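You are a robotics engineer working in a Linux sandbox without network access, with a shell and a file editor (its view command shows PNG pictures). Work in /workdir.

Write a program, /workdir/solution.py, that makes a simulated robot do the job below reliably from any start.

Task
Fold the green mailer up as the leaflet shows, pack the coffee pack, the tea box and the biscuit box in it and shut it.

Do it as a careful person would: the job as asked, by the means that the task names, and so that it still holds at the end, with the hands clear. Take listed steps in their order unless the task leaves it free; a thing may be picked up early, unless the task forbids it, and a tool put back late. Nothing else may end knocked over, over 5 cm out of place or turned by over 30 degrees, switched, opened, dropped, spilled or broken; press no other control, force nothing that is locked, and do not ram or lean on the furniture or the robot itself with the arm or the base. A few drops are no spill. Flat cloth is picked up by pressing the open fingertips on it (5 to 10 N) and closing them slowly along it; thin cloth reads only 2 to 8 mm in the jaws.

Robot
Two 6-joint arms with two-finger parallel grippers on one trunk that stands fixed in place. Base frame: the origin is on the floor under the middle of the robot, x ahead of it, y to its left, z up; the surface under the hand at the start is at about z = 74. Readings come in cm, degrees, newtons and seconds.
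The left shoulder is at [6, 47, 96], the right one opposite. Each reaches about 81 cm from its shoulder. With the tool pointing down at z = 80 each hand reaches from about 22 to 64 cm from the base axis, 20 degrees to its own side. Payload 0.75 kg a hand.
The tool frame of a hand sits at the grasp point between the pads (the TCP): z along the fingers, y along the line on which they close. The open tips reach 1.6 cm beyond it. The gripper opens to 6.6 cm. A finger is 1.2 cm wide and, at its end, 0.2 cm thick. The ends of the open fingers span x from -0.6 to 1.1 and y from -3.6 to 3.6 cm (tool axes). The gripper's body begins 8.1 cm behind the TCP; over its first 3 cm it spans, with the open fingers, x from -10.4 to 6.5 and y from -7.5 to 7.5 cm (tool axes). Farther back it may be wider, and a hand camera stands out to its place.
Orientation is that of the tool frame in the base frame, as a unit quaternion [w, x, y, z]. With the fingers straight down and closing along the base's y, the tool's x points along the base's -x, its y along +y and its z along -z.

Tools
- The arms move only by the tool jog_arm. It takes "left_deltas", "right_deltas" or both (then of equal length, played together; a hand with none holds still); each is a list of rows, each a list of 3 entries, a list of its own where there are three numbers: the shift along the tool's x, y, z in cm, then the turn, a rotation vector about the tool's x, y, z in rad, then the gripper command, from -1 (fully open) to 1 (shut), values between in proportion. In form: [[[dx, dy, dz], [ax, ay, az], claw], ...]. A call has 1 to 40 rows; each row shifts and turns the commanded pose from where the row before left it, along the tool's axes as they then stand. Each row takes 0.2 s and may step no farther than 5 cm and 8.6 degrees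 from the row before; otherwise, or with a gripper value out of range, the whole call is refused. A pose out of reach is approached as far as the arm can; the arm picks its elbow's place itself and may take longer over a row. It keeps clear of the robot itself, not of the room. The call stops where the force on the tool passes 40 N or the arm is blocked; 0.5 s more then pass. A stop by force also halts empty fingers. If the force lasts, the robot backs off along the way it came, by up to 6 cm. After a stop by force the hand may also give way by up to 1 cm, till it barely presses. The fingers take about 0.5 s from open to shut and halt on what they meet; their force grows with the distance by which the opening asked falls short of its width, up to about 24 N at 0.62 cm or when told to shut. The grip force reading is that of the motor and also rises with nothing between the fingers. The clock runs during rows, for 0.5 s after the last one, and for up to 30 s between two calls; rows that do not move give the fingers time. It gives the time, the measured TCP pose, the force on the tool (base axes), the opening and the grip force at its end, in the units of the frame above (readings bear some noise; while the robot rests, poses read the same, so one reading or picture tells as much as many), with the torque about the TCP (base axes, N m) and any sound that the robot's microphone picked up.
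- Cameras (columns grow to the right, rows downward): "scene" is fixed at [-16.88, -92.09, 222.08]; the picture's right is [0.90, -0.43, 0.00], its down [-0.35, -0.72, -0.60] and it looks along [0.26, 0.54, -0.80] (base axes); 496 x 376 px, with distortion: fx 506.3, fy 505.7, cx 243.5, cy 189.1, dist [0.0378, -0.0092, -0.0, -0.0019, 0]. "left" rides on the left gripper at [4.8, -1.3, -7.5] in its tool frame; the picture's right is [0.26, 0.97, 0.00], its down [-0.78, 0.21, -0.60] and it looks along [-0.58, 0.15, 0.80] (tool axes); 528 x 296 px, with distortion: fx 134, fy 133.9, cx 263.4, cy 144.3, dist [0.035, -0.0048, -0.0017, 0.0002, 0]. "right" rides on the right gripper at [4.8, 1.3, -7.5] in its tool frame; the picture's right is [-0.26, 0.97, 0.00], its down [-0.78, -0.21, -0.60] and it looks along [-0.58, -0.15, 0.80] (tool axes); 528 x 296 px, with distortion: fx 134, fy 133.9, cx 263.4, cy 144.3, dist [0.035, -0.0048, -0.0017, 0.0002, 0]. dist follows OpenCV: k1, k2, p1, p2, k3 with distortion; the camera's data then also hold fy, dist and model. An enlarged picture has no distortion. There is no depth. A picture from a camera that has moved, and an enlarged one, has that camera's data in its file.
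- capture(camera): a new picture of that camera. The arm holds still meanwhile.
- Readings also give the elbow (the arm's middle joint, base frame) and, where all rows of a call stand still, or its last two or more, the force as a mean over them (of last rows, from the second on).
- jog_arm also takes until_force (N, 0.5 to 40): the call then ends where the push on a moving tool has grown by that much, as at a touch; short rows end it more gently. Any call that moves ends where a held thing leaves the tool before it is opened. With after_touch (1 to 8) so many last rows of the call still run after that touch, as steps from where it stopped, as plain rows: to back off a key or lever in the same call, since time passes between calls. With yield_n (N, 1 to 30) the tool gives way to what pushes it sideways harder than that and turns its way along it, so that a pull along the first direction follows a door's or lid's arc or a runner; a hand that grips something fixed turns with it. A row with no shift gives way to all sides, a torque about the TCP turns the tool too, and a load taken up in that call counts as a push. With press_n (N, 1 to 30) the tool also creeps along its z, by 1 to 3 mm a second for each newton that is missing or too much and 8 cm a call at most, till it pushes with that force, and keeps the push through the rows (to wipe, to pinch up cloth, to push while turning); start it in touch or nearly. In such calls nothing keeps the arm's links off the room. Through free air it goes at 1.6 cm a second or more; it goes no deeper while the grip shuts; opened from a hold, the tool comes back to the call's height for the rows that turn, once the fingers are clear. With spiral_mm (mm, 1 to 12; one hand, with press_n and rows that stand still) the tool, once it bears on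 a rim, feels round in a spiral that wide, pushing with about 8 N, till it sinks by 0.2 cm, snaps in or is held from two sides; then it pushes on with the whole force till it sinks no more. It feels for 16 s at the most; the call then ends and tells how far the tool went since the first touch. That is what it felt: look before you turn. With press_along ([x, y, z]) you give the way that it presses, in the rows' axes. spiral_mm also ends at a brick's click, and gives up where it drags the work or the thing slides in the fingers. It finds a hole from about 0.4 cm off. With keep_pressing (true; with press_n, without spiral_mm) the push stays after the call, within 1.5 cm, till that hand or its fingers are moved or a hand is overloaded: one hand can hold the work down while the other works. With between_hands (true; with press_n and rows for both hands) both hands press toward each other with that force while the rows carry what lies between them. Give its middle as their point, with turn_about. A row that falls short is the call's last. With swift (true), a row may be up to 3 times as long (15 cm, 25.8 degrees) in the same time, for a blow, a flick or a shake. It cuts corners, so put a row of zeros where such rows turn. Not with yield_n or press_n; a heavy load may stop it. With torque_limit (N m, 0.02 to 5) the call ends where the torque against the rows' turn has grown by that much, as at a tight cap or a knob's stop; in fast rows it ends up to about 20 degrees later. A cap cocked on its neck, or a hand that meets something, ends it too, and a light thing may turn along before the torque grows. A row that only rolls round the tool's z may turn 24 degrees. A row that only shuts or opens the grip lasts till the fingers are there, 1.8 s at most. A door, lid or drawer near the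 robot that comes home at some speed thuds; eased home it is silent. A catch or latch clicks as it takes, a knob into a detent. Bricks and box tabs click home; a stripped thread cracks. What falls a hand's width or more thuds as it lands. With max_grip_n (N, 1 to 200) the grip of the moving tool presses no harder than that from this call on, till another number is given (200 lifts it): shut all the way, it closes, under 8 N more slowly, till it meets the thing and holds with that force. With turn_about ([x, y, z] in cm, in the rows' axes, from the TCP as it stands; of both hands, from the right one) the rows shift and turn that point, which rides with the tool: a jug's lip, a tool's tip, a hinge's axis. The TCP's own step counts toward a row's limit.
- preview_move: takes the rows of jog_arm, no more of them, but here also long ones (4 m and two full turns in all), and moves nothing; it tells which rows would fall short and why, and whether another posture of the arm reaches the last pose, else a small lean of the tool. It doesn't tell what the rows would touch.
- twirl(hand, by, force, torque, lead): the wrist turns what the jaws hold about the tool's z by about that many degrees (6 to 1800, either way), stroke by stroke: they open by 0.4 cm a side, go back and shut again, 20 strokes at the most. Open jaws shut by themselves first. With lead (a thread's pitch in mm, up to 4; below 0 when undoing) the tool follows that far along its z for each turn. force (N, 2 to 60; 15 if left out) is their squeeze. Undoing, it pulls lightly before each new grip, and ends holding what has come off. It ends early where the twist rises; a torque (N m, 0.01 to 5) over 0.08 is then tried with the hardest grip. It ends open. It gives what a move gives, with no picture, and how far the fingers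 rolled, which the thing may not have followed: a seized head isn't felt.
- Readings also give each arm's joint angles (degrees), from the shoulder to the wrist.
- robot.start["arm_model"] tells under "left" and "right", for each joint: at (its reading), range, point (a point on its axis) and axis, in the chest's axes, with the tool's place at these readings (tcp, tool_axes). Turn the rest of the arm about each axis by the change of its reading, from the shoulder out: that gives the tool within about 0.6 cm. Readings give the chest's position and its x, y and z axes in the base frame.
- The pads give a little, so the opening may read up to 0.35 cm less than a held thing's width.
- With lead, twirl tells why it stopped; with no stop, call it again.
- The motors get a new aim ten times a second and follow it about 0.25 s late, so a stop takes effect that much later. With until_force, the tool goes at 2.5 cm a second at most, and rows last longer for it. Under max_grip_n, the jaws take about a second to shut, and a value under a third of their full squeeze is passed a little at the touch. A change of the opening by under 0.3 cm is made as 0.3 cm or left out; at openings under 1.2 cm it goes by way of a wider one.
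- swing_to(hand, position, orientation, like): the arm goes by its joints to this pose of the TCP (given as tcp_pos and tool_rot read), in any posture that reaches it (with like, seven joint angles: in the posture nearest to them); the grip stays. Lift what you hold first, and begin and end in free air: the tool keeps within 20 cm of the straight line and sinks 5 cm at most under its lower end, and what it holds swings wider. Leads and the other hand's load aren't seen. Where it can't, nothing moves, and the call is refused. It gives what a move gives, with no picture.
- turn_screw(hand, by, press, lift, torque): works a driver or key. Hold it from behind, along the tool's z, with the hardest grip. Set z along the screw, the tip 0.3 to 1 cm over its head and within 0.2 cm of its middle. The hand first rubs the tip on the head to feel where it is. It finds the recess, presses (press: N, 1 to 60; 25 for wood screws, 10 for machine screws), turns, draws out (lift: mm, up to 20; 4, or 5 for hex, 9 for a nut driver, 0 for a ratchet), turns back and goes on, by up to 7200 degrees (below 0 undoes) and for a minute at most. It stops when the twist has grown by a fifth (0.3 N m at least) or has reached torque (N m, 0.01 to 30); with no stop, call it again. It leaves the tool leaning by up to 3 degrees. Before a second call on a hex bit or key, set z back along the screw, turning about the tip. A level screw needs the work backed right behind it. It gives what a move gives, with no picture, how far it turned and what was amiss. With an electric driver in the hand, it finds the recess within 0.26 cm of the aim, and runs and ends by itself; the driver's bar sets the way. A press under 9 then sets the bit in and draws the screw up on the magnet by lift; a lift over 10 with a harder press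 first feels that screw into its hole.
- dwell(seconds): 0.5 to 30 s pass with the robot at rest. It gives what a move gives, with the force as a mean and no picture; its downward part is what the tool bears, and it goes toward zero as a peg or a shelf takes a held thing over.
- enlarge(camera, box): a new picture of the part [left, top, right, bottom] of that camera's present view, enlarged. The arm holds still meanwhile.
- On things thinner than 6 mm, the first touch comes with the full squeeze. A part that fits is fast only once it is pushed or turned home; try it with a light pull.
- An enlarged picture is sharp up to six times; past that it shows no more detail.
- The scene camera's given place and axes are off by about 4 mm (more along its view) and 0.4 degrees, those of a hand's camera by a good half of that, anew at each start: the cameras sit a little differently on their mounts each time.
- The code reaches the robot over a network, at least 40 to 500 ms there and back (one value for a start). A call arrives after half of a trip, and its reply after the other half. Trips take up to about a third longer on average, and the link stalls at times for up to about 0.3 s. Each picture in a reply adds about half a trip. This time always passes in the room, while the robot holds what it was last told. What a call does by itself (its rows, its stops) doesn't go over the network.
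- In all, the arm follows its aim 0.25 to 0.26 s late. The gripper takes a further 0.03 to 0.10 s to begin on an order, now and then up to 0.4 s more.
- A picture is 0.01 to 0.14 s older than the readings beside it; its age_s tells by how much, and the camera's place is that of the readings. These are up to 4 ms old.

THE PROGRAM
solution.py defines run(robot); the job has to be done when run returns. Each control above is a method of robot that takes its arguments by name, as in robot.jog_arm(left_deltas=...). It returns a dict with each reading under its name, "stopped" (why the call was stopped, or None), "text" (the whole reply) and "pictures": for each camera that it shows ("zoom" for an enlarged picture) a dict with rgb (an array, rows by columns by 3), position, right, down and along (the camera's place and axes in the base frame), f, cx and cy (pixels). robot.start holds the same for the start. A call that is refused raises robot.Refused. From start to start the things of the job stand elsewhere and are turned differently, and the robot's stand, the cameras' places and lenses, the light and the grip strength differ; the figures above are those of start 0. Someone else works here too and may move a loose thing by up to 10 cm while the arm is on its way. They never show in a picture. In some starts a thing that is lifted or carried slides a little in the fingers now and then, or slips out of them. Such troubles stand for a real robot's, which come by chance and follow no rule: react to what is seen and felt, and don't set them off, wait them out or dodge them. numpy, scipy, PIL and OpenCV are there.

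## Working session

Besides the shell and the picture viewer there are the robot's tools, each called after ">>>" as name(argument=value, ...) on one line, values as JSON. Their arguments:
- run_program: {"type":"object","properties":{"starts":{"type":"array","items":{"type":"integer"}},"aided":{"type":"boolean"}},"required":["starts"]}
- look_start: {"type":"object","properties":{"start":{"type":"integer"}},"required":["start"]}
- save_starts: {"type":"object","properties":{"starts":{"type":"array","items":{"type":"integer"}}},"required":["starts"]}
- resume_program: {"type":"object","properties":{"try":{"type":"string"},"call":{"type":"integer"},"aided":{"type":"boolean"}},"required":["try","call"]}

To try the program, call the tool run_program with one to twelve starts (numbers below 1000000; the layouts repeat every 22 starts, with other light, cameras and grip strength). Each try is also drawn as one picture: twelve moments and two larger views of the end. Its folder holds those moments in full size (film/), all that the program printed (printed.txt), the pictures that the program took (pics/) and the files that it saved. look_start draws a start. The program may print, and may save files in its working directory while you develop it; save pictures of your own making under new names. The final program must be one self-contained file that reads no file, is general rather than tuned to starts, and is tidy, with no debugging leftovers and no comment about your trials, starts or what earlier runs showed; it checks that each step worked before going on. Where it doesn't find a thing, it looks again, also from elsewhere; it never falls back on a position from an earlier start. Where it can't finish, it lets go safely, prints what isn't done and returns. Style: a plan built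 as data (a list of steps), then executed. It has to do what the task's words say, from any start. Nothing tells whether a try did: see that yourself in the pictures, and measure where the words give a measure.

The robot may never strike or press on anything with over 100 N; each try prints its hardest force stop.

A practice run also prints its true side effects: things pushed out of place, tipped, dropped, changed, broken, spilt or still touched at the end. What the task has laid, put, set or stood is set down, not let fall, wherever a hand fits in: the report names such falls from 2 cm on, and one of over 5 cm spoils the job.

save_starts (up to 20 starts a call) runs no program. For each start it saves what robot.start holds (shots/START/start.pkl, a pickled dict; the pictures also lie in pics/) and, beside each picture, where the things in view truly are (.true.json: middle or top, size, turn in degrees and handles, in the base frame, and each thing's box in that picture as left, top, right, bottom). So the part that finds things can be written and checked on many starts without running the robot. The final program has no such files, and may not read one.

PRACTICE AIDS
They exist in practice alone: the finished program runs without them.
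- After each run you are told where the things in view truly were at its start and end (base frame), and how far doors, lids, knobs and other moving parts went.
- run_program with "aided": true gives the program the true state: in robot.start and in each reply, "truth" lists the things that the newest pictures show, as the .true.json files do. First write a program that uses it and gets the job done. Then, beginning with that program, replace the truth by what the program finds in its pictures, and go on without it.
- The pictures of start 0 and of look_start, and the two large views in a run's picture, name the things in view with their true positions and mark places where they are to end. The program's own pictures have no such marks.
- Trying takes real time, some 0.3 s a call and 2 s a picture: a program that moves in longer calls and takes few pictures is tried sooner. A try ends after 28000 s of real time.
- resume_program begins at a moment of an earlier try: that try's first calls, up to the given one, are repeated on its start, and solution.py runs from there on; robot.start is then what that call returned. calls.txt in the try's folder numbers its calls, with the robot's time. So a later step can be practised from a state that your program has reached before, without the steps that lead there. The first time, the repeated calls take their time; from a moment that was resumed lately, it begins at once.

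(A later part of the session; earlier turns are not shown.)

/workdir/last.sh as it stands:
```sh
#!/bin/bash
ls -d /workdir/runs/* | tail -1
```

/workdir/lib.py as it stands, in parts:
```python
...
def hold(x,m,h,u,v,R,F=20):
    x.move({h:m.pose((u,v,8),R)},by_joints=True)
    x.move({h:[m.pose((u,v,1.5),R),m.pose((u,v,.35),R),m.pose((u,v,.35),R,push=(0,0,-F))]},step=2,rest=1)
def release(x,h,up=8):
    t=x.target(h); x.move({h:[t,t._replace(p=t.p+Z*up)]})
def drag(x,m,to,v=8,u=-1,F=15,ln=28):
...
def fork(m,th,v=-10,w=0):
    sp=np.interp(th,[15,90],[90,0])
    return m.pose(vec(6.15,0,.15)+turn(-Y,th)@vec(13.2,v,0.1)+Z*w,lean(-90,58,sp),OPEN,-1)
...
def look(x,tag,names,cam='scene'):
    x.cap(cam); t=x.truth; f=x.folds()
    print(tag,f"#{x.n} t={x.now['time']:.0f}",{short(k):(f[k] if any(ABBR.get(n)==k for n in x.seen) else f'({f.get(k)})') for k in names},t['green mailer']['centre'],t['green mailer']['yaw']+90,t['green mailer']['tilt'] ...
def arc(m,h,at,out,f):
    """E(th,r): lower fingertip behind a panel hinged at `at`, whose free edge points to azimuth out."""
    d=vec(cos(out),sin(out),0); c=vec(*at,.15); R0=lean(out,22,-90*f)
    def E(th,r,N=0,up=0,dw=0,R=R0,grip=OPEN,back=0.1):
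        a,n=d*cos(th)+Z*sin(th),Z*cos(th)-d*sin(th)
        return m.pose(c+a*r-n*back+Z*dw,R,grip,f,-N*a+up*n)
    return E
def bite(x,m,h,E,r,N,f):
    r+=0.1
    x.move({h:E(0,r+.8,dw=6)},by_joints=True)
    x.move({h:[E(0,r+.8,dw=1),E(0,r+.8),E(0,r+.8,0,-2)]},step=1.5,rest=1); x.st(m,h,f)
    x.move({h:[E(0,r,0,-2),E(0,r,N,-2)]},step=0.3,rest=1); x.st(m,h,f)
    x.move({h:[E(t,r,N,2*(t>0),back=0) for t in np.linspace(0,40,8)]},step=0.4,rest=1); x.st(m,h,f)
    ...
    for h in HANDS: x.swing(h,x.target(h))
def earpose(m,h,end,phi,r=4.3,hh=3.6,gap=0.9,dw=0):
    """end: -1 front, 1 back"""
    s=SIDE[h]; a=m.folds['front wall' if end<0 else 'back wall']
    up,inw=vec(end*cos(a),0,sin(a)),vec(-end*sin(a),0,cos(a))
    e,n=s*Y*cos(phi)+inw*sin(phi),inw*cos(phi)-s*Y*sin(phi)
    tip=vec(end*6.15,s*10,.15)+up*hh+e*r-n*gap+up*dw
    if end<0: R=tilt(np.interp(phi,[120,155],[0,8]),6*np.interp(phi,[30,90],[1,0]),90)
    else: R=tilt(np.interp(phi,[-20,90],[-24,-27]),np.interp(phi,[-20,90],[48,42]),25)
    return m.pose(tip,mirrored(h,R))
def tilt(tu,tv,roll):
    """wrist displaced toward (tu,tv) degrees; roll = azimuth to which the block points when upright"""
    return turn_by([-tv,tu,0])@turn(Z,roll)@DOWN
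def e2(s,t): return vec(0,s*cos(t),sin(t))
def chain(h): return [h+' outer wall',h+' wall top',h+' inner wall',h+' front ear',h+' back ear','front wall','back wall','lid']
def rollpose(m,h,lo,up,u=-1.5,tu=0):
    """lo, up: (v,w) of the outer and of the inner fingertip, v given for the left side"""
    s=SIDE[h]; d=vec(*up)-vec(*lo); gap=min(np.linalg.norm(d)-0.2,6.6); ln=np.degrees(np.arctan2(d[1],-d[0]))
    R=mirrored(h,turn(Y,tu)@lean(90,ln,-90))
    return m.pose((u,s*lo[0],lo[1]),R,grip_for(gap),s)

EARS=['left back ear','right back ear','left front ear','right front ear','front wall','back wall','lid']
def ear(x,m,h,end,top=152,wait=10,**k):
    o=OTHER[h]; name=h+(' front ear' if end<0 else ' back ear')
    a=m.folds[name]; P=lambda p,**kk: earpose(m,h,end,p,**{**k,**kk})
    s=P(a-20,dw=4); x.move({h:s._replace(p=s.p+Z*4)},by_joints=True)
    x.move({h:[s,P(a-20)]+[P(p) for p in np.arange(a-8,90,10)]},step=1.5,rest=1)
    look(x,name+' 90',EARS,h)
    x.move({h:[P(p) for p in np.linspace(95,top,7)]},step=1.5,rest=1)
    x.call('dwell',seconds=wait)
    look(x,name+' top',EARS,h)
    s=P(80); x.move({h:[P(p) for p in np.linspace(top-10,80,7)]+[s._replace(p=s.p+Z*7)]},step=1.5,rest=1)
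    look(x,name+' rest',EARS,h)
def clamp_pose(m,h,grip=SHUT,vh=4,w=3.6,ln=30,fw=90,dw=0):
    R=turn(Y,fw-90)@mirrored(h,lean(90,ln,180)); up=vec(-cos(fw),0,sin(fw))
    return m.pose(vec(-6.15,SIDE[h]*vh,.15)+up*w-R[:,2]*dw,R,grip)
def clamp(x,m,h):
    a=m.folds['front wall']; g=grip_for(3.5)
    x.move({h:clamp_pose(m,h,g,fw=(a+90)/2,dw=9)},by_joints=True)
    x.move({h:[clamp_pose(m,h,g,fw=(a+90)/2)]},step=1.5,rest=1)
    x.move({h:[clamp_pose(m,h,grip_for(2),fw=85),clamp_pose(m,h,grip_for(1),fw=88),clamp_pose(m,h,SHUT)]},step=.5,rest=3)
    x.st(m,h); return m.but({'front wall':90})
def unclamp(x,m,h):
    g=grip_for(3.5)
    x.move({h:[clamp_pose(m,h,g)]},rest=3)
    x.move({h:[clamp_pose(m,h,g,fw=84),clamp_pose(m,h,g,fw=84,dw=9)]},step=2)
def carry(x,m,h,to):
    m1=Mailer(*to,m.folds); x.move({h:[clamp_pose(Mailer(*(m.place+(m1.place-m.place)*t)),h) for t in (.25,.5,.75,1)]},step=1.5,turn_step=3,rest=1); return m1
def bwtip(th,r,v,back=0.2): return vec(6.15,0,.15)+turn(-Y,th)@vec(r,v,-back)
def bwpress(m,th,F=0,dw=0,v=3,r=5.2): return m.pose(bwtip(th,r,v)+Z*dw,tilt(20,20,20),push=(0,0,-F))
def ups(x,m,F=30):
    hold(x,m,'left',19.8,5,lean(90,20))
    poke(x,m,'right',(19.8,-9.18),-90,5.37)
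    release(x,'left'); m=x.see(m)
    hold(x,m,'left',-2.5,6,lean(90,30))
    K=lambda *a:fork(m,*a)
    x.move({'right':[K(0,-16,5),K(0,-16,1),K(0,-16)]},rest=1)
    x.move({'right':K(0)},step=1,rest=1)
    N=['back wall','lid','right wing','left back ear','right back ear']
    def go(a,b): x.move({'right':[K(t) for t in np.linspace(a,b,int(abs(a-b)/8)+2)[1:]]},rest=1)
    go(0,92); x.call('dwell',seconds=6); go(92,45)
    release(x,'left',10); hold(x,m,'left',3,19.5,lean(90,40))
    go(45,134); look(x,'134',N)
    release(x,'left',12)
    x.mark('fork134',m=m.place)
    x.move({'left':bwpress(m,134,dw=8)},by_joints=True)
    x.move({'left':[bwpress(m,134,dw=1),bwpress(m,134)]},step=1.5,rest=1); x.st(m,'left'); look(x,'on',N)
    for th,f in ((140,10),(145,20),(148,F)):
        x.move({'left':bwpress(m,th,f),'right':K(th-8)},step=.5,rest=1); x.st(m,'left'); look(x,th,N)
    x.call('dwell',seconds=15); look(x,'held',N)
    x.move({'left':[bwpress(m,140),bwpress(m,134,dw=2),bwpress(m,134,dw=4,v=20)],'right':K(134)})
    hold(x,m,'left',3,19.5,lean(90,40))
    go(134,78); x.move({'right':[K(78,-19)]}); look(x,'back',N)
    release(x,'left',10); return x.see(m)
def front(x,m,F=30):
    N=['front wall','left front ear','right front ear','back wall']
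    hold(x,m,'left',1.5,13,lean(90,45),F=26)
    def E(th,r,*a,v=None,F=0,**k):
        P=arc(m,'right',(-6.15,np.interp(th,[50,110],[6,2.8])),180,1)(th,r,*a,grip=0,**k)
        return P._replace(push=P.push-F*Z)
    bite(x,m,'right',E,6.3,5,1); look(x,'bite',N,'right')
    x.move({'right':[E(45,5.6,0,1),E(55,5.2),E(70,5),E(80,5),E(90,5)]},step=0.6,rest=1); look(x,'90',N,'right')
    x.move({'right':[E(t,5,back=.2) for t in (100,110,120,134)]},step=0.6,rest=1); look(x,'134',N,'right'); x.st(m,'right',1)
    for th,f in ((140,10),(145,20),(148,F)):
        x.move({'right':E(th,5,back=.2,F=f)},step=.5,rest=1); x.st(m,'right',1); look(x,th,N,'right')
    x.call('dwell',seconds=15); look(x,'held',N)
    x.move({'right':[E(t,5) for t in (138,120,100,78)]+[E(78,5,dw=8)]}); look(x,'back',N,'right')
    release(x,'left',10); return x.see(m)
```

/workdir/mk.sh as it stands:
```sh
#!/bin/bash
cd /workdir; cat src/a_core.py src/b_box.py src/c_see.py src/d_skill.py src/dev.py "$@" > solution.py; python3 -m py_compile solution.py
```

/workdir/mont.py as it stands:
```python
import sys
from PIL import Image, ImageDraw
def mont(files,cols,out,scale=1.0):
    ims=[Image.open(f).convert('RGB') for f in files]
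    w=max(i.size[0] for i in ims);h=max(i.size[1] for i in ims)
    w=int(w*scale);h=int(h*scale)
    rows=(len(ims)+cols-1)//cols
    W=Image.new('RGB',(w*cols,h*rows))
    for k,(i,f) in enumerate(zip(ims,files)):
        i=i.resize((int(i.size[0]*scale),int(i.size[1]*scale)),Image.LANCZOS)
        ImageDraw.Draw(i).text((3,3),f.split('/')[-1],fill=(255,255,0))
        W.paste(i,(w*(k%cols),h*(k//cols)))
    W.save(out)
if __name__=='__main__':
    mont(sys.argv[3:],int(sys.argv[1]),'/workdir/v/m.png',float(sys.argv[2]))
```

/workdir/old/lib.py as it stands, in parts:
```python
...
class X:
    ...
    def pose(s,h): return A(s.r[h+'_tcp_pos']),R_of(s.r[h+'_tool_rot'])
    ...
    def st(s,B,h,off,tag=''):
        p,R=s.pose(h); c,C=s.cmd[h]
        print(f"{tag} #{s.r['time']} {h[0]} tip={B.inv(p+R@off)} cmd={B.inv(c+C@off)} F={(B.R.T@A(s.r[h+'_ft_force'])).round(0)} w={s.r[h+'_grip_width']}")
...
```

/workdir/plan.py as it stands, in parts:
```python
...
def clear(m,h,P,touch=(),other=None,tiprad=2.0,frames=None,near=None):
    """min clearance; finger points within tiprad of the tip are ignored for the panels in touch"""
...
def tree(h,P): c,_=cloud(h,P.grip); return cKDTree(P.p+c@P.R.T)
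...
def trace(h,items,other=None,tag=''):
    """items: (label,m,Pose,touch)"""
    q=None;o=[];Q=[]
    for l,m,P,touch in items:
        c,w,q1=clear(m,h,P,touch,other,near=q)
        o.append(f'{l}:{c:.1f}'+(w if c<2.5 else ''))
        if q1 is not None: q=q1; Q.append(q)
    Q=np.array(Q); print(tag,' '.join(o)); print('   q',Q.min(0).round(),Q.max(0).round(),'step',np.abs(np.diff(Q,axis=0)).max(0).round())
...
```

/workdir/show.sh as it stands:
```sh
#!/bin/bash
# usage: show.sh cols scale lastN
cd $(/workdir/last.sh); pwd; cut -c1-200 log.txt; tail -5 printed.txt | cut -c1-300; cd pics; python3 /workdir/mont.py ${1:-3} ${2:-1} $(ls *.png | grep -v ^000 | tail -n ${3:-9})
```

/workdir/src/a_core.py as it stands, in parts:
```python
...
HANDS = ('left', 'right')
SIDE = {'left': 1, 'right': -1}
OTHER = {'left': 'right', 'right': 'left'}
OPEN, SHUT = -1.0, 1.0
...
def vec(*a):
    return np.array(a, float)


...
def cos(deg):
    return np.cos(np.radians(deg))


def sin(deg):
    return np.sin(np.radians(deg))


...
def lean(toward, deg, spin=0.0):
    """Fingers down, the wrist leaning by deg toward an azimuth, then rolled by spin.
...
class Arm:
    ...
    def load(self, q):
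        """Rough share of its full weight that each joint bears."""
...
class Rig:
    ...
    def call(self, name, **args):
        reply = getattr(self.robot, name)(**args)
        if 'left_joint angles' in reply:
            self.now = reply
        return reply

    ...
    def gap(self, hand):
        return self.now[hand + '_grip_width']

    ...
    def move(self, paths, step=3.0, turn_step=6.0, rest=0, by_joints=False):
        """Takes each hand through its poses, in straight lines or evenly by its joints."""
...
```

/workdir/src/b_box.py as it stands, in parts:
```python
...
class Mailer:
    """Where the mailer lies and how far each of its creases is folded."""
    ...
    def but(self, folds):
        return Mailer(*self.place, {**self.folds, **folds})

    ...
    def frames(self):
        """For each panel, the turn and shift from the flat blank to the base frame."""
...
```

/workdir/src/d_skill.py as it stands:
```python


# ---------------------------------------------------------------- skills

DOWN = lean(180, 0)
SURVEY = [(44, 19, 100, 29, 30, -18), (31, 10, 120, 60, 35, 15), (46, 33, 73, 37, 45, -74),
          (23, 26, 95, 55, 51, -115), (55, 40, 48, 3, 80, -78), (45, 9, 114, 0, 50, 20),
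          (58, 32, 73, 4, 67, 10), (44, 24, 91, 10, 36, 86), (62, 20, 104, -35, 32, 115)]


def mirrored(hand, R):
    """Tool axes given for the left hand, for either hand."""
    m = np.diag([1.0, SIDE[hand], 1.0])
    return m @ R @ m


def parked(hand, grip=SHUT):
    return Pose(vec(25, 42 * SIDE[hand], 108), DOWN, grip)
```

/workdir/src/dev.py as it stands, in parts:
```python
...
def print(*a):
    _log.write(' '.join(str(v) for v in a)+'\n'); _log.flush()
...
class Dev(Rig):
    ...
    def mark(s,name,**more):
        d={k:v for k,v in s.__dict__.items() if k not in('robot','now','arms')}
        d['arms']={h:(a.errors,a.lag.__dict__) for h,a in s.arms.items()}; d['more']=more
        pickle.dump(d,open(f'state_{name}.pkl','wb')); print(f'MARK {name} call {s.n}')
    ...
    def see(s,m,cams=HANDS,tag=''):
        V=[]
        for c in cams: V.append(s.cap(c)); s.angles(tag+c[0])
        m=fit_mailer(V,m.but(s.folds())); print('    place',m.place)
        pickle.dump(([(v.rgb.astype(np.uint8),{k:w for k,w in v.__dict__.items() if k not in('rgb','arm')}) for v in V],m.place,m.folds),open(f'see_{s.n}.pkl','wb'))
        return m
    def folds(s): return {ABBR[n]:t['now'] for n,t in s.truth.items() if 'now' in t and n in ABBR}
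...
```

```bash
cd /workdir && python3 - <<'EOF'
s=open('lib.py').read()
a=s.index("def earpose"); b=s.index("def tilt(")
s=s[:a]+'''def earpose(m,h,end,phi,r=4.6,hh=3.2,gap=0.8,dw=0):
    """end: -1 front, 1 back"""
    s=SIDE[h]; a=m.folds['front wall' if end<0 else 'back wall']
    up,inw=vec(end*cos(a),0,sin(a)),vec(-end*sin(a),0,cos(a))
    e,n=s*Y*cos(phi)+inw*sin(phi),inw*cos(phi)-s*Y*sin(phi)
    tip=vec(end*6.15,s*10,.15)+up*hh+e*r-n*gap
    K=FRONT_KEYS if end<0 else BACK_KEYS
    R=mirrored(h,tilt(*[np.interp(phi,K[:,0],K[:,i]) for i in (1,2,3)]))
    return m.pose(tip-R[:,2]*dw,R)
FRONT_KEYS=np.array([(-20,-4,8,90),(90,0,8,90),(160,14,4,90)])
BACK_KEYS=np.array([(-60,-10,53,-50),(-20,-12,52,-45),(30,-14,45,-55),(90,-24,27,-80),(125,-25,18,-120),(160,-27,9,-158)])
'''+s[b:]
a=s.index("def ear(x"); b=s.index("def e2(")
s=s[:a]+'''def ear(x,m,h,end,top=158,wait=10,**k):
    o=OTHER[h]; name=h+(' front ear' if end<0 else ' back ear')
    a=m.folds[name]; P=lambda p,**kk: earpose(m,h,end,p,**{**k,**kk})
    x.move({h:P(a-20,dw=9)},by_joints=True)
    x.move({h:[P(a-20)]+[P(p) for p in np.arange(a-8,90,10)]},step=1.5,rest=1)
    look(x,name+' 90',EARS,h)
    x.move({h:[P(p) for p in np.linspace(95,top,7)]},step=1.5,rest=1)
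    x.call('dwell',seconds=wait)
    look(x,name+' top',EARS,h)
    x.move({h:[P(p) for p in np.linspace(top-10,85,7)]+[P(85,dw=9)]},step=1.5,rest=1)
    look(x,name+' rest',EARS,h)
'''+s[b:]
s=s.replace("tilt(20,20,20),push","tilt(30,30,20),push").replace("def bwpress(m,th,F=0,dw=0,v=3,r=5.2): return m.pose(bwtip(th,r,v)","def bwpress(m,th,F=0,dw=0,v=3,r=5.2): return m.pose(bwtip(th,r,v,np.interp(th,[92,120],[1,.2]))")
a=s.index("    x.mark('fork134'"); b=s.index("def front(x")
s=s[:a]+'''    x.mark('fork134',m=m.place)
    return ups2(x,m,F)
def ups2(x,m,F=30):
    K=lambda *a:fork(m,*a); N=['back wall','lid','right wing','left back ear','right back ear']
    x.move({'left':bwpress(m,134,dw=8)},by_joints=True)
    x.move({'left':[bwpress(m,134,dw=1),bwpress(m,134),bwpress(m,138,8)]},step=1.5,rest=1)
    x.move({'right':[K(134,-19),K(134,-22,4)]})
    hold(x,m,'right',3,-19.5,lean(-90,40))
    x.move({'left':[bwpress(m,145,20),bwpress(m,150,F)]},step=.5,rest=1); x.st(m,'left'); look(x,150,N)
    x.call('dwell',seconds=6); look(x,'held',N); x.st(m,'left')
    x.call('dwell',seconds=12); look(x,'held',N); x.st(m,'left')
    x.move({'left':[bwpress(m,t) for t in (150,135,120,105,92,85)]+[bwpress(m,85,v=14,dw=6)]},step=1); look(x,'back',N,'left')
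    release(x,'right',10); return x.see(m)
'''+s[b:]
s=s.replace("bite(x,m,'right',E,6.3,5,1); look(x,'bite',N,'right')\n    x.move({'right':[E(45,5.6,0,1)","bite(x,m,'right',E,6.3,10,1); look(x,'bite',N,'right')\n    x.move({'right':[E(45,5.6,3,1)")
a=s.index("    for th,f in ((140,10),(145,20),(148,F)):\n        x.move({'right':E"); b=s.index("    x.call('dwell',seconds=15); look(x,'held',N)\n    x.move({'right':[E(t,5) for t in (138")
s=s[:a]+s[b:].replace("(138,120,100,78)]+[E(78,5,dw=8)]","(120,100,72)]+[E(72,5,dw=8)]").replace("seconds=15","seconds=10")
open('lib.py','w').write(s)
EOF
cat > t1.py <<'EOF'
exec(open('/workdir/plan.py').read())
for pl,bw in (((42,0,-12),86),((42,0,-12),92),((41,-2,-15),80)):
  m=Mailer(*pl,{'front wall':90,'back wall':bw,'right wing':18})
  O=tree('right',clamp_pose(m,'right'))
  for end,a in ((1,-40),(-1,0)):
    n='left '+('back' if end>0 else 'front')+' ear'
    trace('left',[('in',m.but({n:a}),earpose(m,'left',end,a-20,dw=9),())]+[(p,m.but({n:max(p,a)}),earpose(m,'left',end,p),(n,)) for p in list(range(a-20,161,20))]+[('out',m.but({n:90}),earpose(m,'left',end,85,dw=d),(n,)) for d in (0,4,9)],O)
    m=m.but({n:90})
EOF
python3 t1.py
```

```text
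 in:4.0 -60:1.3rail-LW -40:2.3fing--LW -20:2.4fing--LW 0:2.8 20:2.0d405-LW 40:1.8d405-LW 60:2.9 80:2.7 100:2.3rail-LW 120:2.5rail-LW 140:2.2rail-FW 160:1.6cam-LW out:2.4rail-LW out:3.3 out:3.8
   q [  15.   19.   66.  -19.   15. -110.] [ 49.  58. 113.  71.  61. -80.] step [13. 10. 19. 79. 10. 12.]
 in:7.2 -20:2.7 0:3.1 20:3.1 40:2.6 60:2.2rail-LW 80:1.2rail-LW 100:0.5rail-LW 120:0.1rail-LW 140:0.1rail-LID 160:0.6rail-LID out:1.0rail-LW out:1.4rail-LW out:3.8
   q [ 40.  16.  57.   6.  38. 112.] [ 46.  54. 106.  11.  79. 120.] step [ 5. 13. 24.  3. 25.  6.]
 in:4.2 -60:1.0rail-LW -40:2.4rail-LW -20:2.6 0:2.5fing--LW 20:2.1d405-LW 40:1.5d405-LW 60:1.5d405-LW 80:2.1rail-LW 100:1.2rail-LW 120:1.2rail-LW 140:1.8rail-LID 160:0.6cam-LW out:1.5rail-LW out:3.2 out:3.7
   q [  15.   19.   67.  -19.   14. -112.] [ 49.  57. 114.  72.  61. -81.] step [13. 10. 19. 83. 10. 12.]
 in:7.2 -20:2.7 0:3.1 20:3.1 40:2.1rail-LW 60:0.8rail-LW 80:-0.1rail-LW 100:-0.1rail-LW 120:-0.1rail-LID 140:-0.1rail-LW 160:-0.1rail-LID out:-0.0rail-LW out:0.2rail-LW out:3.1
   q [ 40.  16.  57.   6.  38. 112.] [ 46.  54. 106.  11.  79. 120.] step [ 5. 13. 24.  3. 25.  6.]
 in:3.3 -60:1.1joint -40:1.7joint -20:2.4fing--LW 0:2.4d405-LW 20:2.3d405-LW 40:2.3d405-LW 60:3.5 80:3.5 100:2.9 120:2.9 140:2.3rail-FW 160:2.3fing+-BW out:3.4 out:3.7 out:4.2
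   q [  18.   21.   58.  -16.   17. -110.] [ 50.  62. 109.  68.  63. -77.] step [12. 11. 19. 70. 10. 12.]
 in:7.2 -20:2.7 0:3.1 20:3.1 40:2.6 60:2.3fing+-FW 80:1.7fing--LBE 100:1.1fing--LBE 120:1.0fing--LBE 140:1.4fing--LBE 160:1.3fing+-FW out:1.4fing--LBE out:3.1 out:5.1
   q [ 42.  18.  52.   6.  40. 111.] [ 48.  56. 103.  11.  82. 120.] step [ 5. 13. 26.  3. 26.  7.]
```

```bash
cd /workdir && cat >> plan.py <<'EOF'
from scipy.optimize import minimize
def refine(keys,h,K,grip=SHUT,finger=0,other=None,cap=2.5,smooth=0.002,rounds=3):
    """coordinate descent on (tu,tv,roll) per key; keys=[(list of m,tip,touch)]"""
    K=np.array(K,float); FR=[[m.frames() for m in k[0]] for k in keys]
    def one(i,t,near):
        ms,tip,touch=keys[i]; r=[clear(m,h,m.pose(tip,tilt(*t),grip,finger),touch,other,frames=f,near=near) for m,f in zip(ms,FR[i])]
        return min(r,key=lambda r:r[0])
    R=[];q=None
    for i in range(len(K)): R.append(one(i,K[i],q)); q=R[-1][2] if R[-1][2] is not None else q
    def cost(i,r):
        if r[2] is None: return 1e9
        return (cap-min(r[0],cap))**2*10+sum(smooth*((r[2]-R[j][2])[3:]**2).sum() for j in (i-1,i+1) if 0<=j<len(K) and R[j][2] is not None)
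    for st in [12,12,6,6,6,3,3][:4+rounds]:
        for i in range(len(K)):
            for d in np.vstack([np.diag([1,1,2]),-np.diag([1,1,2])]):
                t=K[i]+d*st; r=one(i,t,R[i][2])
                if cost(i,r)<cost(i,R[i]): K[i]=t; R[i]=r
    print(f'{sum(cost(i,r) for i,r in enumerate(R)):.0f}',' '.join(f'{tuple(k.astype(int).tolist())}{r[0]:.1f}{r[1] if r[0]<cap else ""}' for k,r in zip(K,R)))
    print('     q',[r[2][3:].round().astype(int).tolist() for r in R if r[2] is not None]); return K
EOF
cat > t1.py <<'EOF'
exec(open('/workdir/plan.py').read())
def tip(end,a,phi,r=4.6,hh=3.2,gap=.8):
    up,inw=vec(end*cos(a),0,sin(a)),vec(-end*sin(a),0,cos(a)); e,n=Y*cos(phi)+inw*sin(phi),inw*cos(phi)-Y*sin(phi)
    return vec(end*6.15,10,.15)+up*hh+e*r-n*gap
for pl in ((42,0,-12),(42,2,-28)):
  print(pl)
  m=Mailer(*pl,{'front wall':90,'back wall':90,'right wing':18})
  O=tree('right',clamp_pose(m,'right'))
  n='left back ear'
  keys=[([m.but({n:max(p,-42),'back wall':b}) for b in (84,91)],tip(1,87,p),(n,)) for p in (-60,-20,30,70,100,130,160)]
  for K in ([(-10,53,-50),(-12,52,-45),(-14,45,-55),(-24,30,-70),(-24,24,-90),(-25,18,-120),(-27,9,-158)],[(-10,53,-30)]*3+[(-15,50,0)]*2+[(-24,45,25)]*2,[(0,53,-70)]*2+[(-10,40,-90)]*2+[(-15,30,-90)]*3):
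    refine(keys,'left',K,other=O)
  m=m.but({n:90}); n='left front ear'
  keys=[([m.but({n:max(p,0),'back wall':b}) for b in (84,91)],tip(-1,90,p),(n,)) for p in (-20,30,70,100,130,160)]
  for K in ([(-5,10,90)]*6,[(0,0,150)]*6,[(-10,30,90)]*6,[(-10,20,-150)]*6):
    refine(keys,'left',K,other=O)
EOF
time python3 t1.py
```

```text
(42, 0, -12)
43 (-16, 59, -50)1.9fing--LW (-18, 55, -51)2.7 (-17, 51, -55)2.6 (-24, 30, -70)2.8 (-24, 30, -60)2.2d405-LID (-25, 18, -138)2.2fing--FW (-30, 3, -146)1.7fing+-LID
     q [[80, 54, -95], [82, 50, -103], [82, 46, -110], [70, 19, -111], [68, 17, -97], [5, 17, -110], [-31, 33, -83]]
24 (-19, 62, -36)1.8rail-table (-16, 56, -30)2.8 (-16, 53, -18)2.9 (-15, 53, -6)2.7 (-15, 53, 0)2.5 (-18, 51, 13)2.1fing--LW (-30, 48, 25)1.4cam-FW
     q [[87, 54, -89], [80, 52, -79], [82, 48, -73], [86, 47, -63], [88, 45, -57], [92, 39, -45], [115, 31, -56]]
105 (-6, 53, -64)1.6joint (-15, 53, -52)2.5 (-10, 55, -66)2.7 (-10, 55, -78)2.4d405-LW (-15, 51, -84)2.4rail-LW (-27, 30, -114)1.3rail-LW (-27, 42, -90)-0.1rail-LW
     q [[63, 60, -89], [75, 50, -97], [76, 54, -113], [80, 51, -128], [87, 43, -139], [74, 13, -155], [100, 24, -155]]
62 (-2, 10, 108)3.3 (-2, 16, 114)3.1 (-5, 19, 114)2.6 (-11, 16, 90)1.5fing--LBE (-5, 13, 90)1.2rail-LW (7, 16, 90)0.7rail-LID
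     q [[12, 40, 129], [21, 41, 123], [24, 39, 122], [15, 33, 108], [12, 45, 115], [20, 59, 111]]
143 (0, 24, 114)4.2 (-6, 30, 114)4.1 (-12, 36, 90)3.3 (-12, 48, 54)1.8fing--LBE (0, 6, 222)1.3fing--FW (12, 6, 180)1.1rail-other
     q [[38, 38, 108], [50, 35, 93], [66, 32, 53], [84, 41, 1], [6, 58, -107], [12, 74, -150]]
63 (-4, 30, 90)4.3 (-7, 30, 90)4.2 (-10, 30, 96)3.0 (-10, 27, 90)1.5rail-LW (-4, 12, 54)1.3rail-LID (5, 15, 84)0.7fing+-FW
     q [[53, 34, 67], [51, 34, 68], [50, 32, 76], [40, 31, 83], [11, 47, 79], [19, 56, 106]]
94 (-7, 20, -138)3.7 (-10, 20, -138)2.7 (-10, 20, -138)2.5fing+-FW (-10, 20, -138)1.3fing+-LBE (2, 2, -156)1.6fing--FW (2, 8, -126)0.0fing--FW
     q [[32, 28, -138], [30, 29, -138], [26, 32, -133], [24, 33, -128], [3, 64, -123], [9, 58, -95]]
(42, 2, -28)
77 (-28, 56, -68)0.3d405-LW (-36, 49, -27)2.3rail-leaflet (-26, 45, -55)2.5d405-LW (-21, 39, -70)2.8 (-21, 39, -66)2.4cam-LFE (-25, 12, -138)2.2rail-LID (-33, 6, -152)1.9fing+-BW
     q [[75, 60, -117], [83, 50, -94], [70, 51, -111], [61, 46, -117], [63, 44, -113], [13, 25, -135], [-15, 18, -121]]
35 (-43, 53, -18)1.3cam-table (-37, 47, -18)2.4fing--LW (-28, 47, -18)3.4 (-24, 50, 0)2.5cam-LFE (-21, 50, 12)2.5 (-18, 51, 13)2.1fing--LW (-30, 48, 25)1.4cam-FW
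     q [[96, 51, -95], [84, 48, -87], [74, 51, -78], [75, 54, -59], [73, 54, -43], [70, 55, -36], [86, 44, -41]]
2000000042 (0, 53, -70)-9.0reach (0, 53, -70)-9.0reach (-22, 43, -78)2.6 (-25, 37, -72)3.1 (-27, 36, -72)2.3fing--LFE (-21, 51, -66)1.6rail-LW (-27, 54, -60)0.8d405-LW
     q [[63, 52, -126], [66, 41, -125], [72, 36, -129], [75, 53, -120], [85, 51, -123]]
62 (-2, 16, 108)3.8 (-5, 22, 114)3.6 (-8, 25, 108)2.6 (-11, 19, 90)1.6fing--LBE (-5, 16, 90)1.2rail-LW (7, 16, 90)0.7rail-LID
     q [[22, 47, 97], [29, 50, 95], [34, 49, 88], [26, 43, 79], [19, 51, 89], [19, 67, 94]]
62 (-6, 30, 150)4.3 (-12, 27, 150)3.9 (-12, 24, 138)2.6 (-12, 27, 138)1.3fing--LBE (0, 21, 144)1.2fing+-FW (12, 33, 168)0.9fing+-FW
     q [[43, 47, 116], [43, 42, 117], [36, 42, 115], [40, 43, 114], [25, 58, 139], [35, 74, 159]]
63 (-4, 42, 90)3.2 (-10, 42, 90)2.9 (-16, 42, 90)2.6 (-13, 39, 84)1.8fing--LBE (-4, 15, 54)1.3fing+-FW (5, 21, 78)0.7fing+-FW
     q [[53, 58, 47], [56, 55, 44], [63, 50, 40], [56, 49, 44], [18, 53, 55], [24, 63, 76]]
84 (8, 29, -132)3.5 (2, 23, -138)3.3 (-4, 20, -144)2.8 (-10, 23, -138)1.4fing+-LBE (2, 2, -156)1.6fing--FW (5, 11, -126)0.2fing--FW
     q [[32, 65, -151], [27, 60, -152], [25, 53, -155], [32, 45, -154], [3, 66, -141], [13, 65, -118]]
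real	0m40.048s
user	0m40.067s
sys	0m0.144s
```

```bash
cd /workdir && python3 - <<'EOF'
s=open('lib.py').read()
a=s.index("FRONT_KEYS=np"); b=s.index("def tilt(")
s=s[:a]+'''FRONT_KEYS=np.array([(-20,-3,12,105),(60,-5,17,105),(100,-8,16,90),(130,-4,14,90),(160,-2,14,90)])
BACK_KEYS=np.array([(-60,-17,55,-35),(-20,-16,54,-30),(30,-16,53,-18),(100,-15,53,0),(130,-19,51,13),(160,-28,48,25)])
'''+s[b:]
s+='''
def sweep(x,m,h,wait=6):
    s=SIDE[h]; C=chain(h); R=mirrored(h,lean(90,22,-90))
    P=lambda v,w,u=0:m.pose((u,s*v,w),R,0,s)
    E0=arc(m,h,(0,s*16.95),90*s,s); E=lambda *a,**k:E0(*a,grip=0,**k)
    bite(x,m,h,E,6.47,7,s); look(x,'bite',C,h)
    x.move({h:[P(*p) for p in [(19.5,4.4,0),(16,7,-1),(12,9.3,-1.5),(8.5,10,-2)]]},step=1.2,rest=1); look(x,'up',C,h)
    x.move({h:[P(*p) for p in [(6.2,8.8,-2.5),(5.2,6.4,-2.5),(5.5,5.0,-2.5)]]},step=1.2,rest=1); look(x,'over',C,h)
    x.call('dwell',seconds=wait)
    x.move({h:[P(5.2,6.4,-2.5),P(6.2,8.8,-2.5),P(8.5,10.2,-2.5),P(12,11,-2.5),P(15,14,-2.5)]},step=1.5,rest=1); look(x,'rest',C,h)
def roll(x,m,h,u=-3.4):
    C=chain(h); Q=lambda lo,up:rollpose(m,h,lo,up,u=u)
    x.move({h:[Q((18,12),(14,17.5)),Q((18,5),(14,10.5)),Q((16,3.5),(12,9)),Q((10.7,3.5),(6.7,9))]},step=2)
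    for lo,up in [((10.7,3.5),(5.8,6.6)),((10.7,3.5),(6.3,4.5)),((10.7,3.3),(7.6,3.3)),((10.7,3.0),(8.5,3.0)),((10.7,3.0),(9.1,3.0)),((10.2,3.0),(9.8,3.0))]:
        x.move({h:Q(lo,up)},step=0.7,turn_step=4,rest=3); look(x,f"{up} gap {x.gap(h)} {x.now[h+'_gripper_force']}",C,h)
    x.move({h:Q((11.5,3.0),(7.5,3.0))},rest=4); look(x,'open',C,h)
    x.move({h:[Q((12,3.0),(8,3.0)),Q((12,13),(8,13))]}); look(x,'up',C,h)
'''
open('lib.py','w').write(s)
EOF
cat > e.py <<'EOF'
def main(x):
    m=Mailer(*x.load('/workdir/runs/034_start5/state_fork134.pkl')['m'])
    m=ups2(x,m)
    m=drag(x,m,(45,-3,0),v=13.5,u=-1,F=8); m=x.see(m)
    x.mark('bw',m=m.place)
    m=front(x,m); assert m.folds['front wall']>55
    x.mark('fw',m=m.place); look(x,'end',EARS)
    for h in ('right','left'):
        o=OTHER[h]; s=SIDE[h]
        x.move({h:parked(h)},by_joints=True)
        m=clamp(x,m,o); m=carry(x,m,o,(42,-2,-12*s))
        x.move({h:m.pose((-3,s*19,16),mirrored(h,lean(90,15,-90)))},by_joints=True)
        m=x.see(m,[h])
        ear(x,m,h,1,158); m=m.but(x.folds()); ear(x,m,h,-1,152); m=m.but(x.folds())
        if h=='right': unclamp(x,m,o); x.move({o:parked(o)},by_joints=True); look(x,'free',EARS,h); m=m.but(x.folds())
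    x.mark('ears',m=m.place); look(x,'end',EARS)
EOF
./mk.sh lib.py e.py
```

```text
(no output)
```

>>> resume_program(try="034_start5", call=78, aided=true)

```text
start 5: the program ran to its end; ended at 268 s after 40 calls; force stops 0; side effects: none; picture: runs/035_start5/film.png
truly, at the start (base frame, cm): green mailer middle [28.8, 5.4, 74.1], turned -80.0 degrees; coffee pack middle [33.4, 35.1, 75.6], turned -163.0 degrees; green mailer inside top [29.2, 5.5, 74.3], turned -80.0 degrees; tea box middle [45.6, 30.5, 75.5], turned -164.0 degrees; biscuit box middle [27.5, -37.1, 75.3], turned -123.0 degrees; green mailer right outer wall middle [31.1, -7.9, 74.1], turned to 0.0 degrees (shut 90.0, open 0.0); green mailer right back ear middle [40.0, -5.6, 74.1], turned to 0.0 degrees (shut 90.0, open 0.0); green mailer right wall top middle [31.7, -11.3, 74.1], turned to 0.0 degrees (shut 90.0, open 0.0); green mailer right inner wall middle [32.3, -14.7, 74.1], turned to 0.0 degrees (shut 90.0, open 0.0); green mailer right front ear middle [22.0, -8.7, 74.1], turned to -0.0 degrees (shut 90.0, open 0.0); green mailer back wall middle [38.0, 7.0, 74.1], turned to -0.0 degrees (shut 90.0, open 0.0); green mailer right lid wing middle [49.1, -2.8, 74.1], turned to 0.0 degrees (shut 90.0, open 0.0); green mailer front wall middle [19.7, 3.9, 74.1], turned to 0.0 degrees (shut 90.0, open 0.0); green mailer left back ear middle [35.7, 19.5, 74.1], turned to 0.0 degrees (shut 90.0, open 0.0); green mailer lid middle [47.0, 8.5, 74.1], turned to -0.0 degrees (shut 90.0, open 0.0); green mailer left inner wall middle [25.4, 25.5, 74.1], turned to 0.0 degrees (shut 90.0, open 0.0)
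truly, at the end (base frame, cm): green mailer middle [43.1, -2.4, 74.1], turned -71.0 degrees; coffee pack middle [33.4, 35.1, 75.6], turned -163.0 degrees; green mailer inside top [43.5, -2.3, 74.3], turned -71.0 degrees; tea box middle [45.6, 30.5, 75.5], turned -164.0 degrees; biscuit box middle [27.5, -37.1, 75.3], turned -123.0 degrees; green mailer left lid wing middle [43.9, 10.1, 86.5], turned to 1.5 degrees (shut 90.0, open 0.0); green mailer left back ear middle [46.4, 11.5, 77.3], turned to -41.1 degrees (shut 90.0, open 0.0); green mailer lid middle [47.7, -0.8, 86.4], turned to 1.0 degrees (shut 90.0, open 0.0); green mailer tuck flap middle [46.7, -1.2, 95.1], turned to -0.5 degrees (shut 90.0, open 0.0); green mailer left outer wall middle [38.7, 10.4, 74.2], turned to 0.7 degrees (shut 90.0, open 0.0); green mailer left wall top middle [37.6, 13.7, 74.2], turned to 0.4 degrees (shut 90.0, open 0.0); green mailer left inner wall middle [36.5, 16.9, 74.3], turned to 0.0 degrees (shut 90.0, open 0.0); green mailer back wall middle [48.6, -0.5, 77.3], turned to 95.8 degrees (shut 90.0, open 0.0); green mailer left front ear middle [30.3, 6.7, 74.2], turned to 1.1 degrees (shut 90.0, open 0.0); green mailer front wall middle [34.4, -5.4, 74.2], turned to 0.0 degrees (shut 90.0, open 0.0); green mailer right lid wing middle [50.6, -11.9, 86.4], turned to 20.7 degrees (shut 90.0, open 0.0)
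truly, parts that move: green mailer right outer wall turns from 90 (shut) to 0 (open) degrees: 0 at the start, -0.1 to 0.8 on the way, 0.3 at the end; green mailer right back ear turns from 90 (shut) to 0 (open) degrees: 0 at the start, -72.2 to 0 on the way, -40.2 at the end; green mailer right wall top turns from 90 (shut) to 0 (open) degrees: 0 at the start, -0.3 to 0.6 on the way, 0.6 at the end; green mailer right inner wall turns from 90 (shut) to 0 (open) degrees: 0 at the start, 0 to 0.4 on the way, 0.2 at the end; green mailer right front ear turns from 90 (shut) to 0 (open) degrees: -0 at the start, -0 to 0.9 on the way, 0.7 at the end; green mailer back wall turns from 90 (shut) to 0 (open) degrees: -0 at the start, -0 to 160.3 on the way, 95.8 at the end; green mailer right lid wing turns from 90 (shut) to 0 (open) degrees: 0 at the start, 0 to 46.3 on the way, 20.7 at the end; green mailer front wall turns from 90 (shut) to 0 (open) degrees: 0 at the start, 0 to 0.2 on the way, 0 at the end
```

```bash
cd /workdir && ./show.sh 4 0.8 1
```

```text
/workdir/runs/035_start5
 #84 l tip=[2.13 3.26 2.93] goal=[1.75 3.   2.92] F=[ 4. -3. 26.] w=0.0
150 #85 t=188 {'BW': 145.0, 'LID': 1.1, 'RW': 21.0, 'LBE': -17.4, 'RBE': -17.4} [30.2, -2.1, 74.1] 5.0 0
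held #87 t=194 {'BW': 154.0, 'LID': -1.5, 'RW': 21.0, 'LBE': -48.9, 'RBE': -48.9} [30.2, -2.1, 74.1] 5.0 0
 #87 l tip=[1.73 3.24 2.37] goal=[1.75 3.   2.92] F=[ 4. -8. 20.] w=0.0
held #89 t=207 {'BW': 160.3, 'LID': -10.5, 'RW': 20.9, 'LBE': -72.2, 'RBE': -72.2} [30.2, -2.1, 74.1] 5.0 0
 #89 l tip=[1.46 3.34 1.91] goal=[1.75 3.   2.92] F=[ 4. -8. 19.] w=0.0
back #91 t=214 {'BW': '(160.3)', 'LID': 0.2, 'RW': 20.9, 'LBE': -40.4, 'RBE': -40.4} [30.2, -2.1, 74.2] 5.0 0
    l  M=[30.2, -2.1] 5 RW=21 LBE=-40 RBE=-40
    r  M=[30.2, -2.1] 5
    place [30.48 -2.49  4.75]
 #96 l tip=[-1.17 13.79  0.46] goal=[-1.   13.5   0.35] F=[-1.  7. 17.] w=0.0
 #96 r tip=[ -1.06 -13.77   0.46] goal=[ -1.   -13.5    0.35] F=[-0. -0. 12.] w=0.0
 #97 l tip=[-1.31 13.42  0.41] goal=[-1.   13.5   0.35] F=[-11.   4.  12.] w=0.0
 #97 r tip=[ -1.46 -13.46   0.47] goal=[ -1.   -13.5    0.35] F=[-11.  -6.  12.] w=0.0
    l  M=[41.5, -3.5] 16 LW=1 RW=18 LID=2
    r  M=[41.5, -3.5] 16
    place [44.3  -2.32  3.99]
MARK bw call 100
 #104 r tip=[-13.32   5.71   0.15] goal=[-13.35   6.     0.05] F=[1. 1. 5.] w=3.31
 #105 r tip=[-10.73   4.84   0.17] goal=[-12.55   6.     0.05] F=[-4. -7.  3.] w=3.31
 #106 r tip=[-9.69  4.79  3.94] goal=[-11.05   6.     4.26] F=[-1. -2. -4.] w=3.31
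bite #107 t=246 {'FW': 0.0, 'LFE': 1.3, 'RFE': 0.7, 'BW': 96.5} [41.3, -0.3, 74.1] 15.0 0
90 #109 t=249 {'FW': 0.0, 'LFE': 1.3, 'RFE': '(0.7)', 'BW': 96.5} [41.3, -0.3, 74.1] 15.0 0
134 #111 t=252 {'FW': 0.0, 'LFE': 1.2, 'RFE': '(0.7)', 'BW': 95.0} [42.6, -0.7, 74.1] 21.0 0
 #111 r tip=[-2.85  2.63  3.89] goal=[-2.82  2.8   3.89] F=[-7. -8.  1.] w=3.31
held #113 t=263 {'FW': 0.0, 'LFE': 1.2, 'RFE': '(0.7)', 'BW': 94.9} [42.7, -0.8, 74.1] 21.0 0
back #115 t=265 {'FW': 0.0, 'LFE': 1.2, 'RFE': '(0.7)', 'BW': 95.0} [42.7, -0.8, 74.1] 21.0 0
    l  M=[43.1, -2.4] 19 BW=96 LFE=1 RW=21
    r  M=[43.1, -2.4] 19
    place [44.81 -2.34  6.81]
Traceback (most recent call last):
  File "solution.py", line 693, in run
    try: main(Dev(robot))
         ~~~~^^^^^^^^^^^^
  File "solution.py", line 877, in main
    m=front(x,m); assert m.folds['front wall']>55
                         ^^^^^^^^^^^^^^^^^^^^^^^^
AssertionError
```

```bash
cd /workdir && cat > t1.py <<'EOF'
exec(open('/workdir/plan.py').read())
F={'back wall':96,'right wing':20,'left back ear':-40,'right back ear':-40}
ms=[Mailer(X0,-2,0,F) for X0 in (30,37,45)]
for R in ((-28,22,90),(-28,22,120),(-25,28,60),(-25,25,0),(-28,25,140)):
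  P=lambda m,h,w=0.8,u=5.5:m.pose((u,7.5*SIDE[h],w),mirrored(h,tilt(*R)))
  trace('left',[('in',ms[0],P(ms[0],'left',8,2),())]+[(m.place[0],m,P(m,'left'),('back wall',)) for m in ms],tree('right',P(ms[0],'right')),R)
for pl in ((23,9,36),(23,-4,-36),(35,0,36),(35,0,-36),(31,0,0)):
  m=Mailer(*pl)
  P=lambda h:m.pose((12.95,11.7*SIDE[h],0),mirrored(h,lean(90,26,-90)))
  for h in HANDS: trace(h,[('n',m,P(h),())],tree(OTHER[h],P(OTHER[h])),str(pl)+h)
EOF
python3 t1.py
```

```text
(-28, 22, 90) in:1.3rail-FLAP 30.0:-0.1rail-LW 37.0:-0.1rail-LW 45.0:-9.0reach
   q [  52.   22.  101.  -89.    9. -163.] [  64.   39.  115.  -57.   18. -126.] step [ 8. 13. 10. 32.  6. 37.]
(-28, 22, 120) in:0.9d405-plate 30.0:-0.1fing--LBE 37.0:-0.1fing--LBE 45.0:-9.0reach
   q [  52.   22.  101.  -89.    9. -132.] [ 64.  39. 115. -57.  18. -95.] step [ 8. 13. 10. 32.  6. 37.]
(-25, 28, 60) in:-9.0reach 30.0:-0.1rail-LW 37.0:-0.1rail-LW 45.0:-0.1rail-LW
   q [ 41.  34.  87. -19.  -7.  71.] [ 57.  46. 114.  44.  10. 128.] step [ 8.  7. 16. 63. 10. 56.]
(-25, 25, 0) in:2.0d405-FLAP 30.0:-0.1d405-LW 37.0:-0.1d405-LW 45.0:-0.1d405-LW
   q [ 42.  22.  85. -95.   5.  36.] [ 62.  47. 116.   7.  14. 150.] step [ 8. 13. 16. 66.  8. 73.]
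(-28, 25, 140) in:-1.6d405-plate 30.0:-0.1cam-LID 37.0:-0.1cam-LID 45.0:-0.1cam-LID
   q [  43.   22.   87. -111.    6. -171.] [ 64.  46. 117.  -6.  14. -53.] step [ 8. 13. 15. 76.  6. 82.]
(23, 9, 36)left n:-1.4rail-plateTraceback (most recent call last):
  File "/workdir/t1.py", line 10, in <module>
    for h in HANDS: trace(h,[('n',m,P(h),())],tree(OTHER[h],P(OTHER[h])),str(pl)+h)
                    ~~~~~^^^^^^^^^^^^^^^^^^^^^^^^^^^^^^^^^^^^^^^^^^^^^^^^^^^^^^^^^^
  File "<string>", line 67, in trace
    return umr_maximum(a, axis, None, out, keepdims, initial, where)
ValueError: zero-size array to reduction operation maximum which has no identity
```

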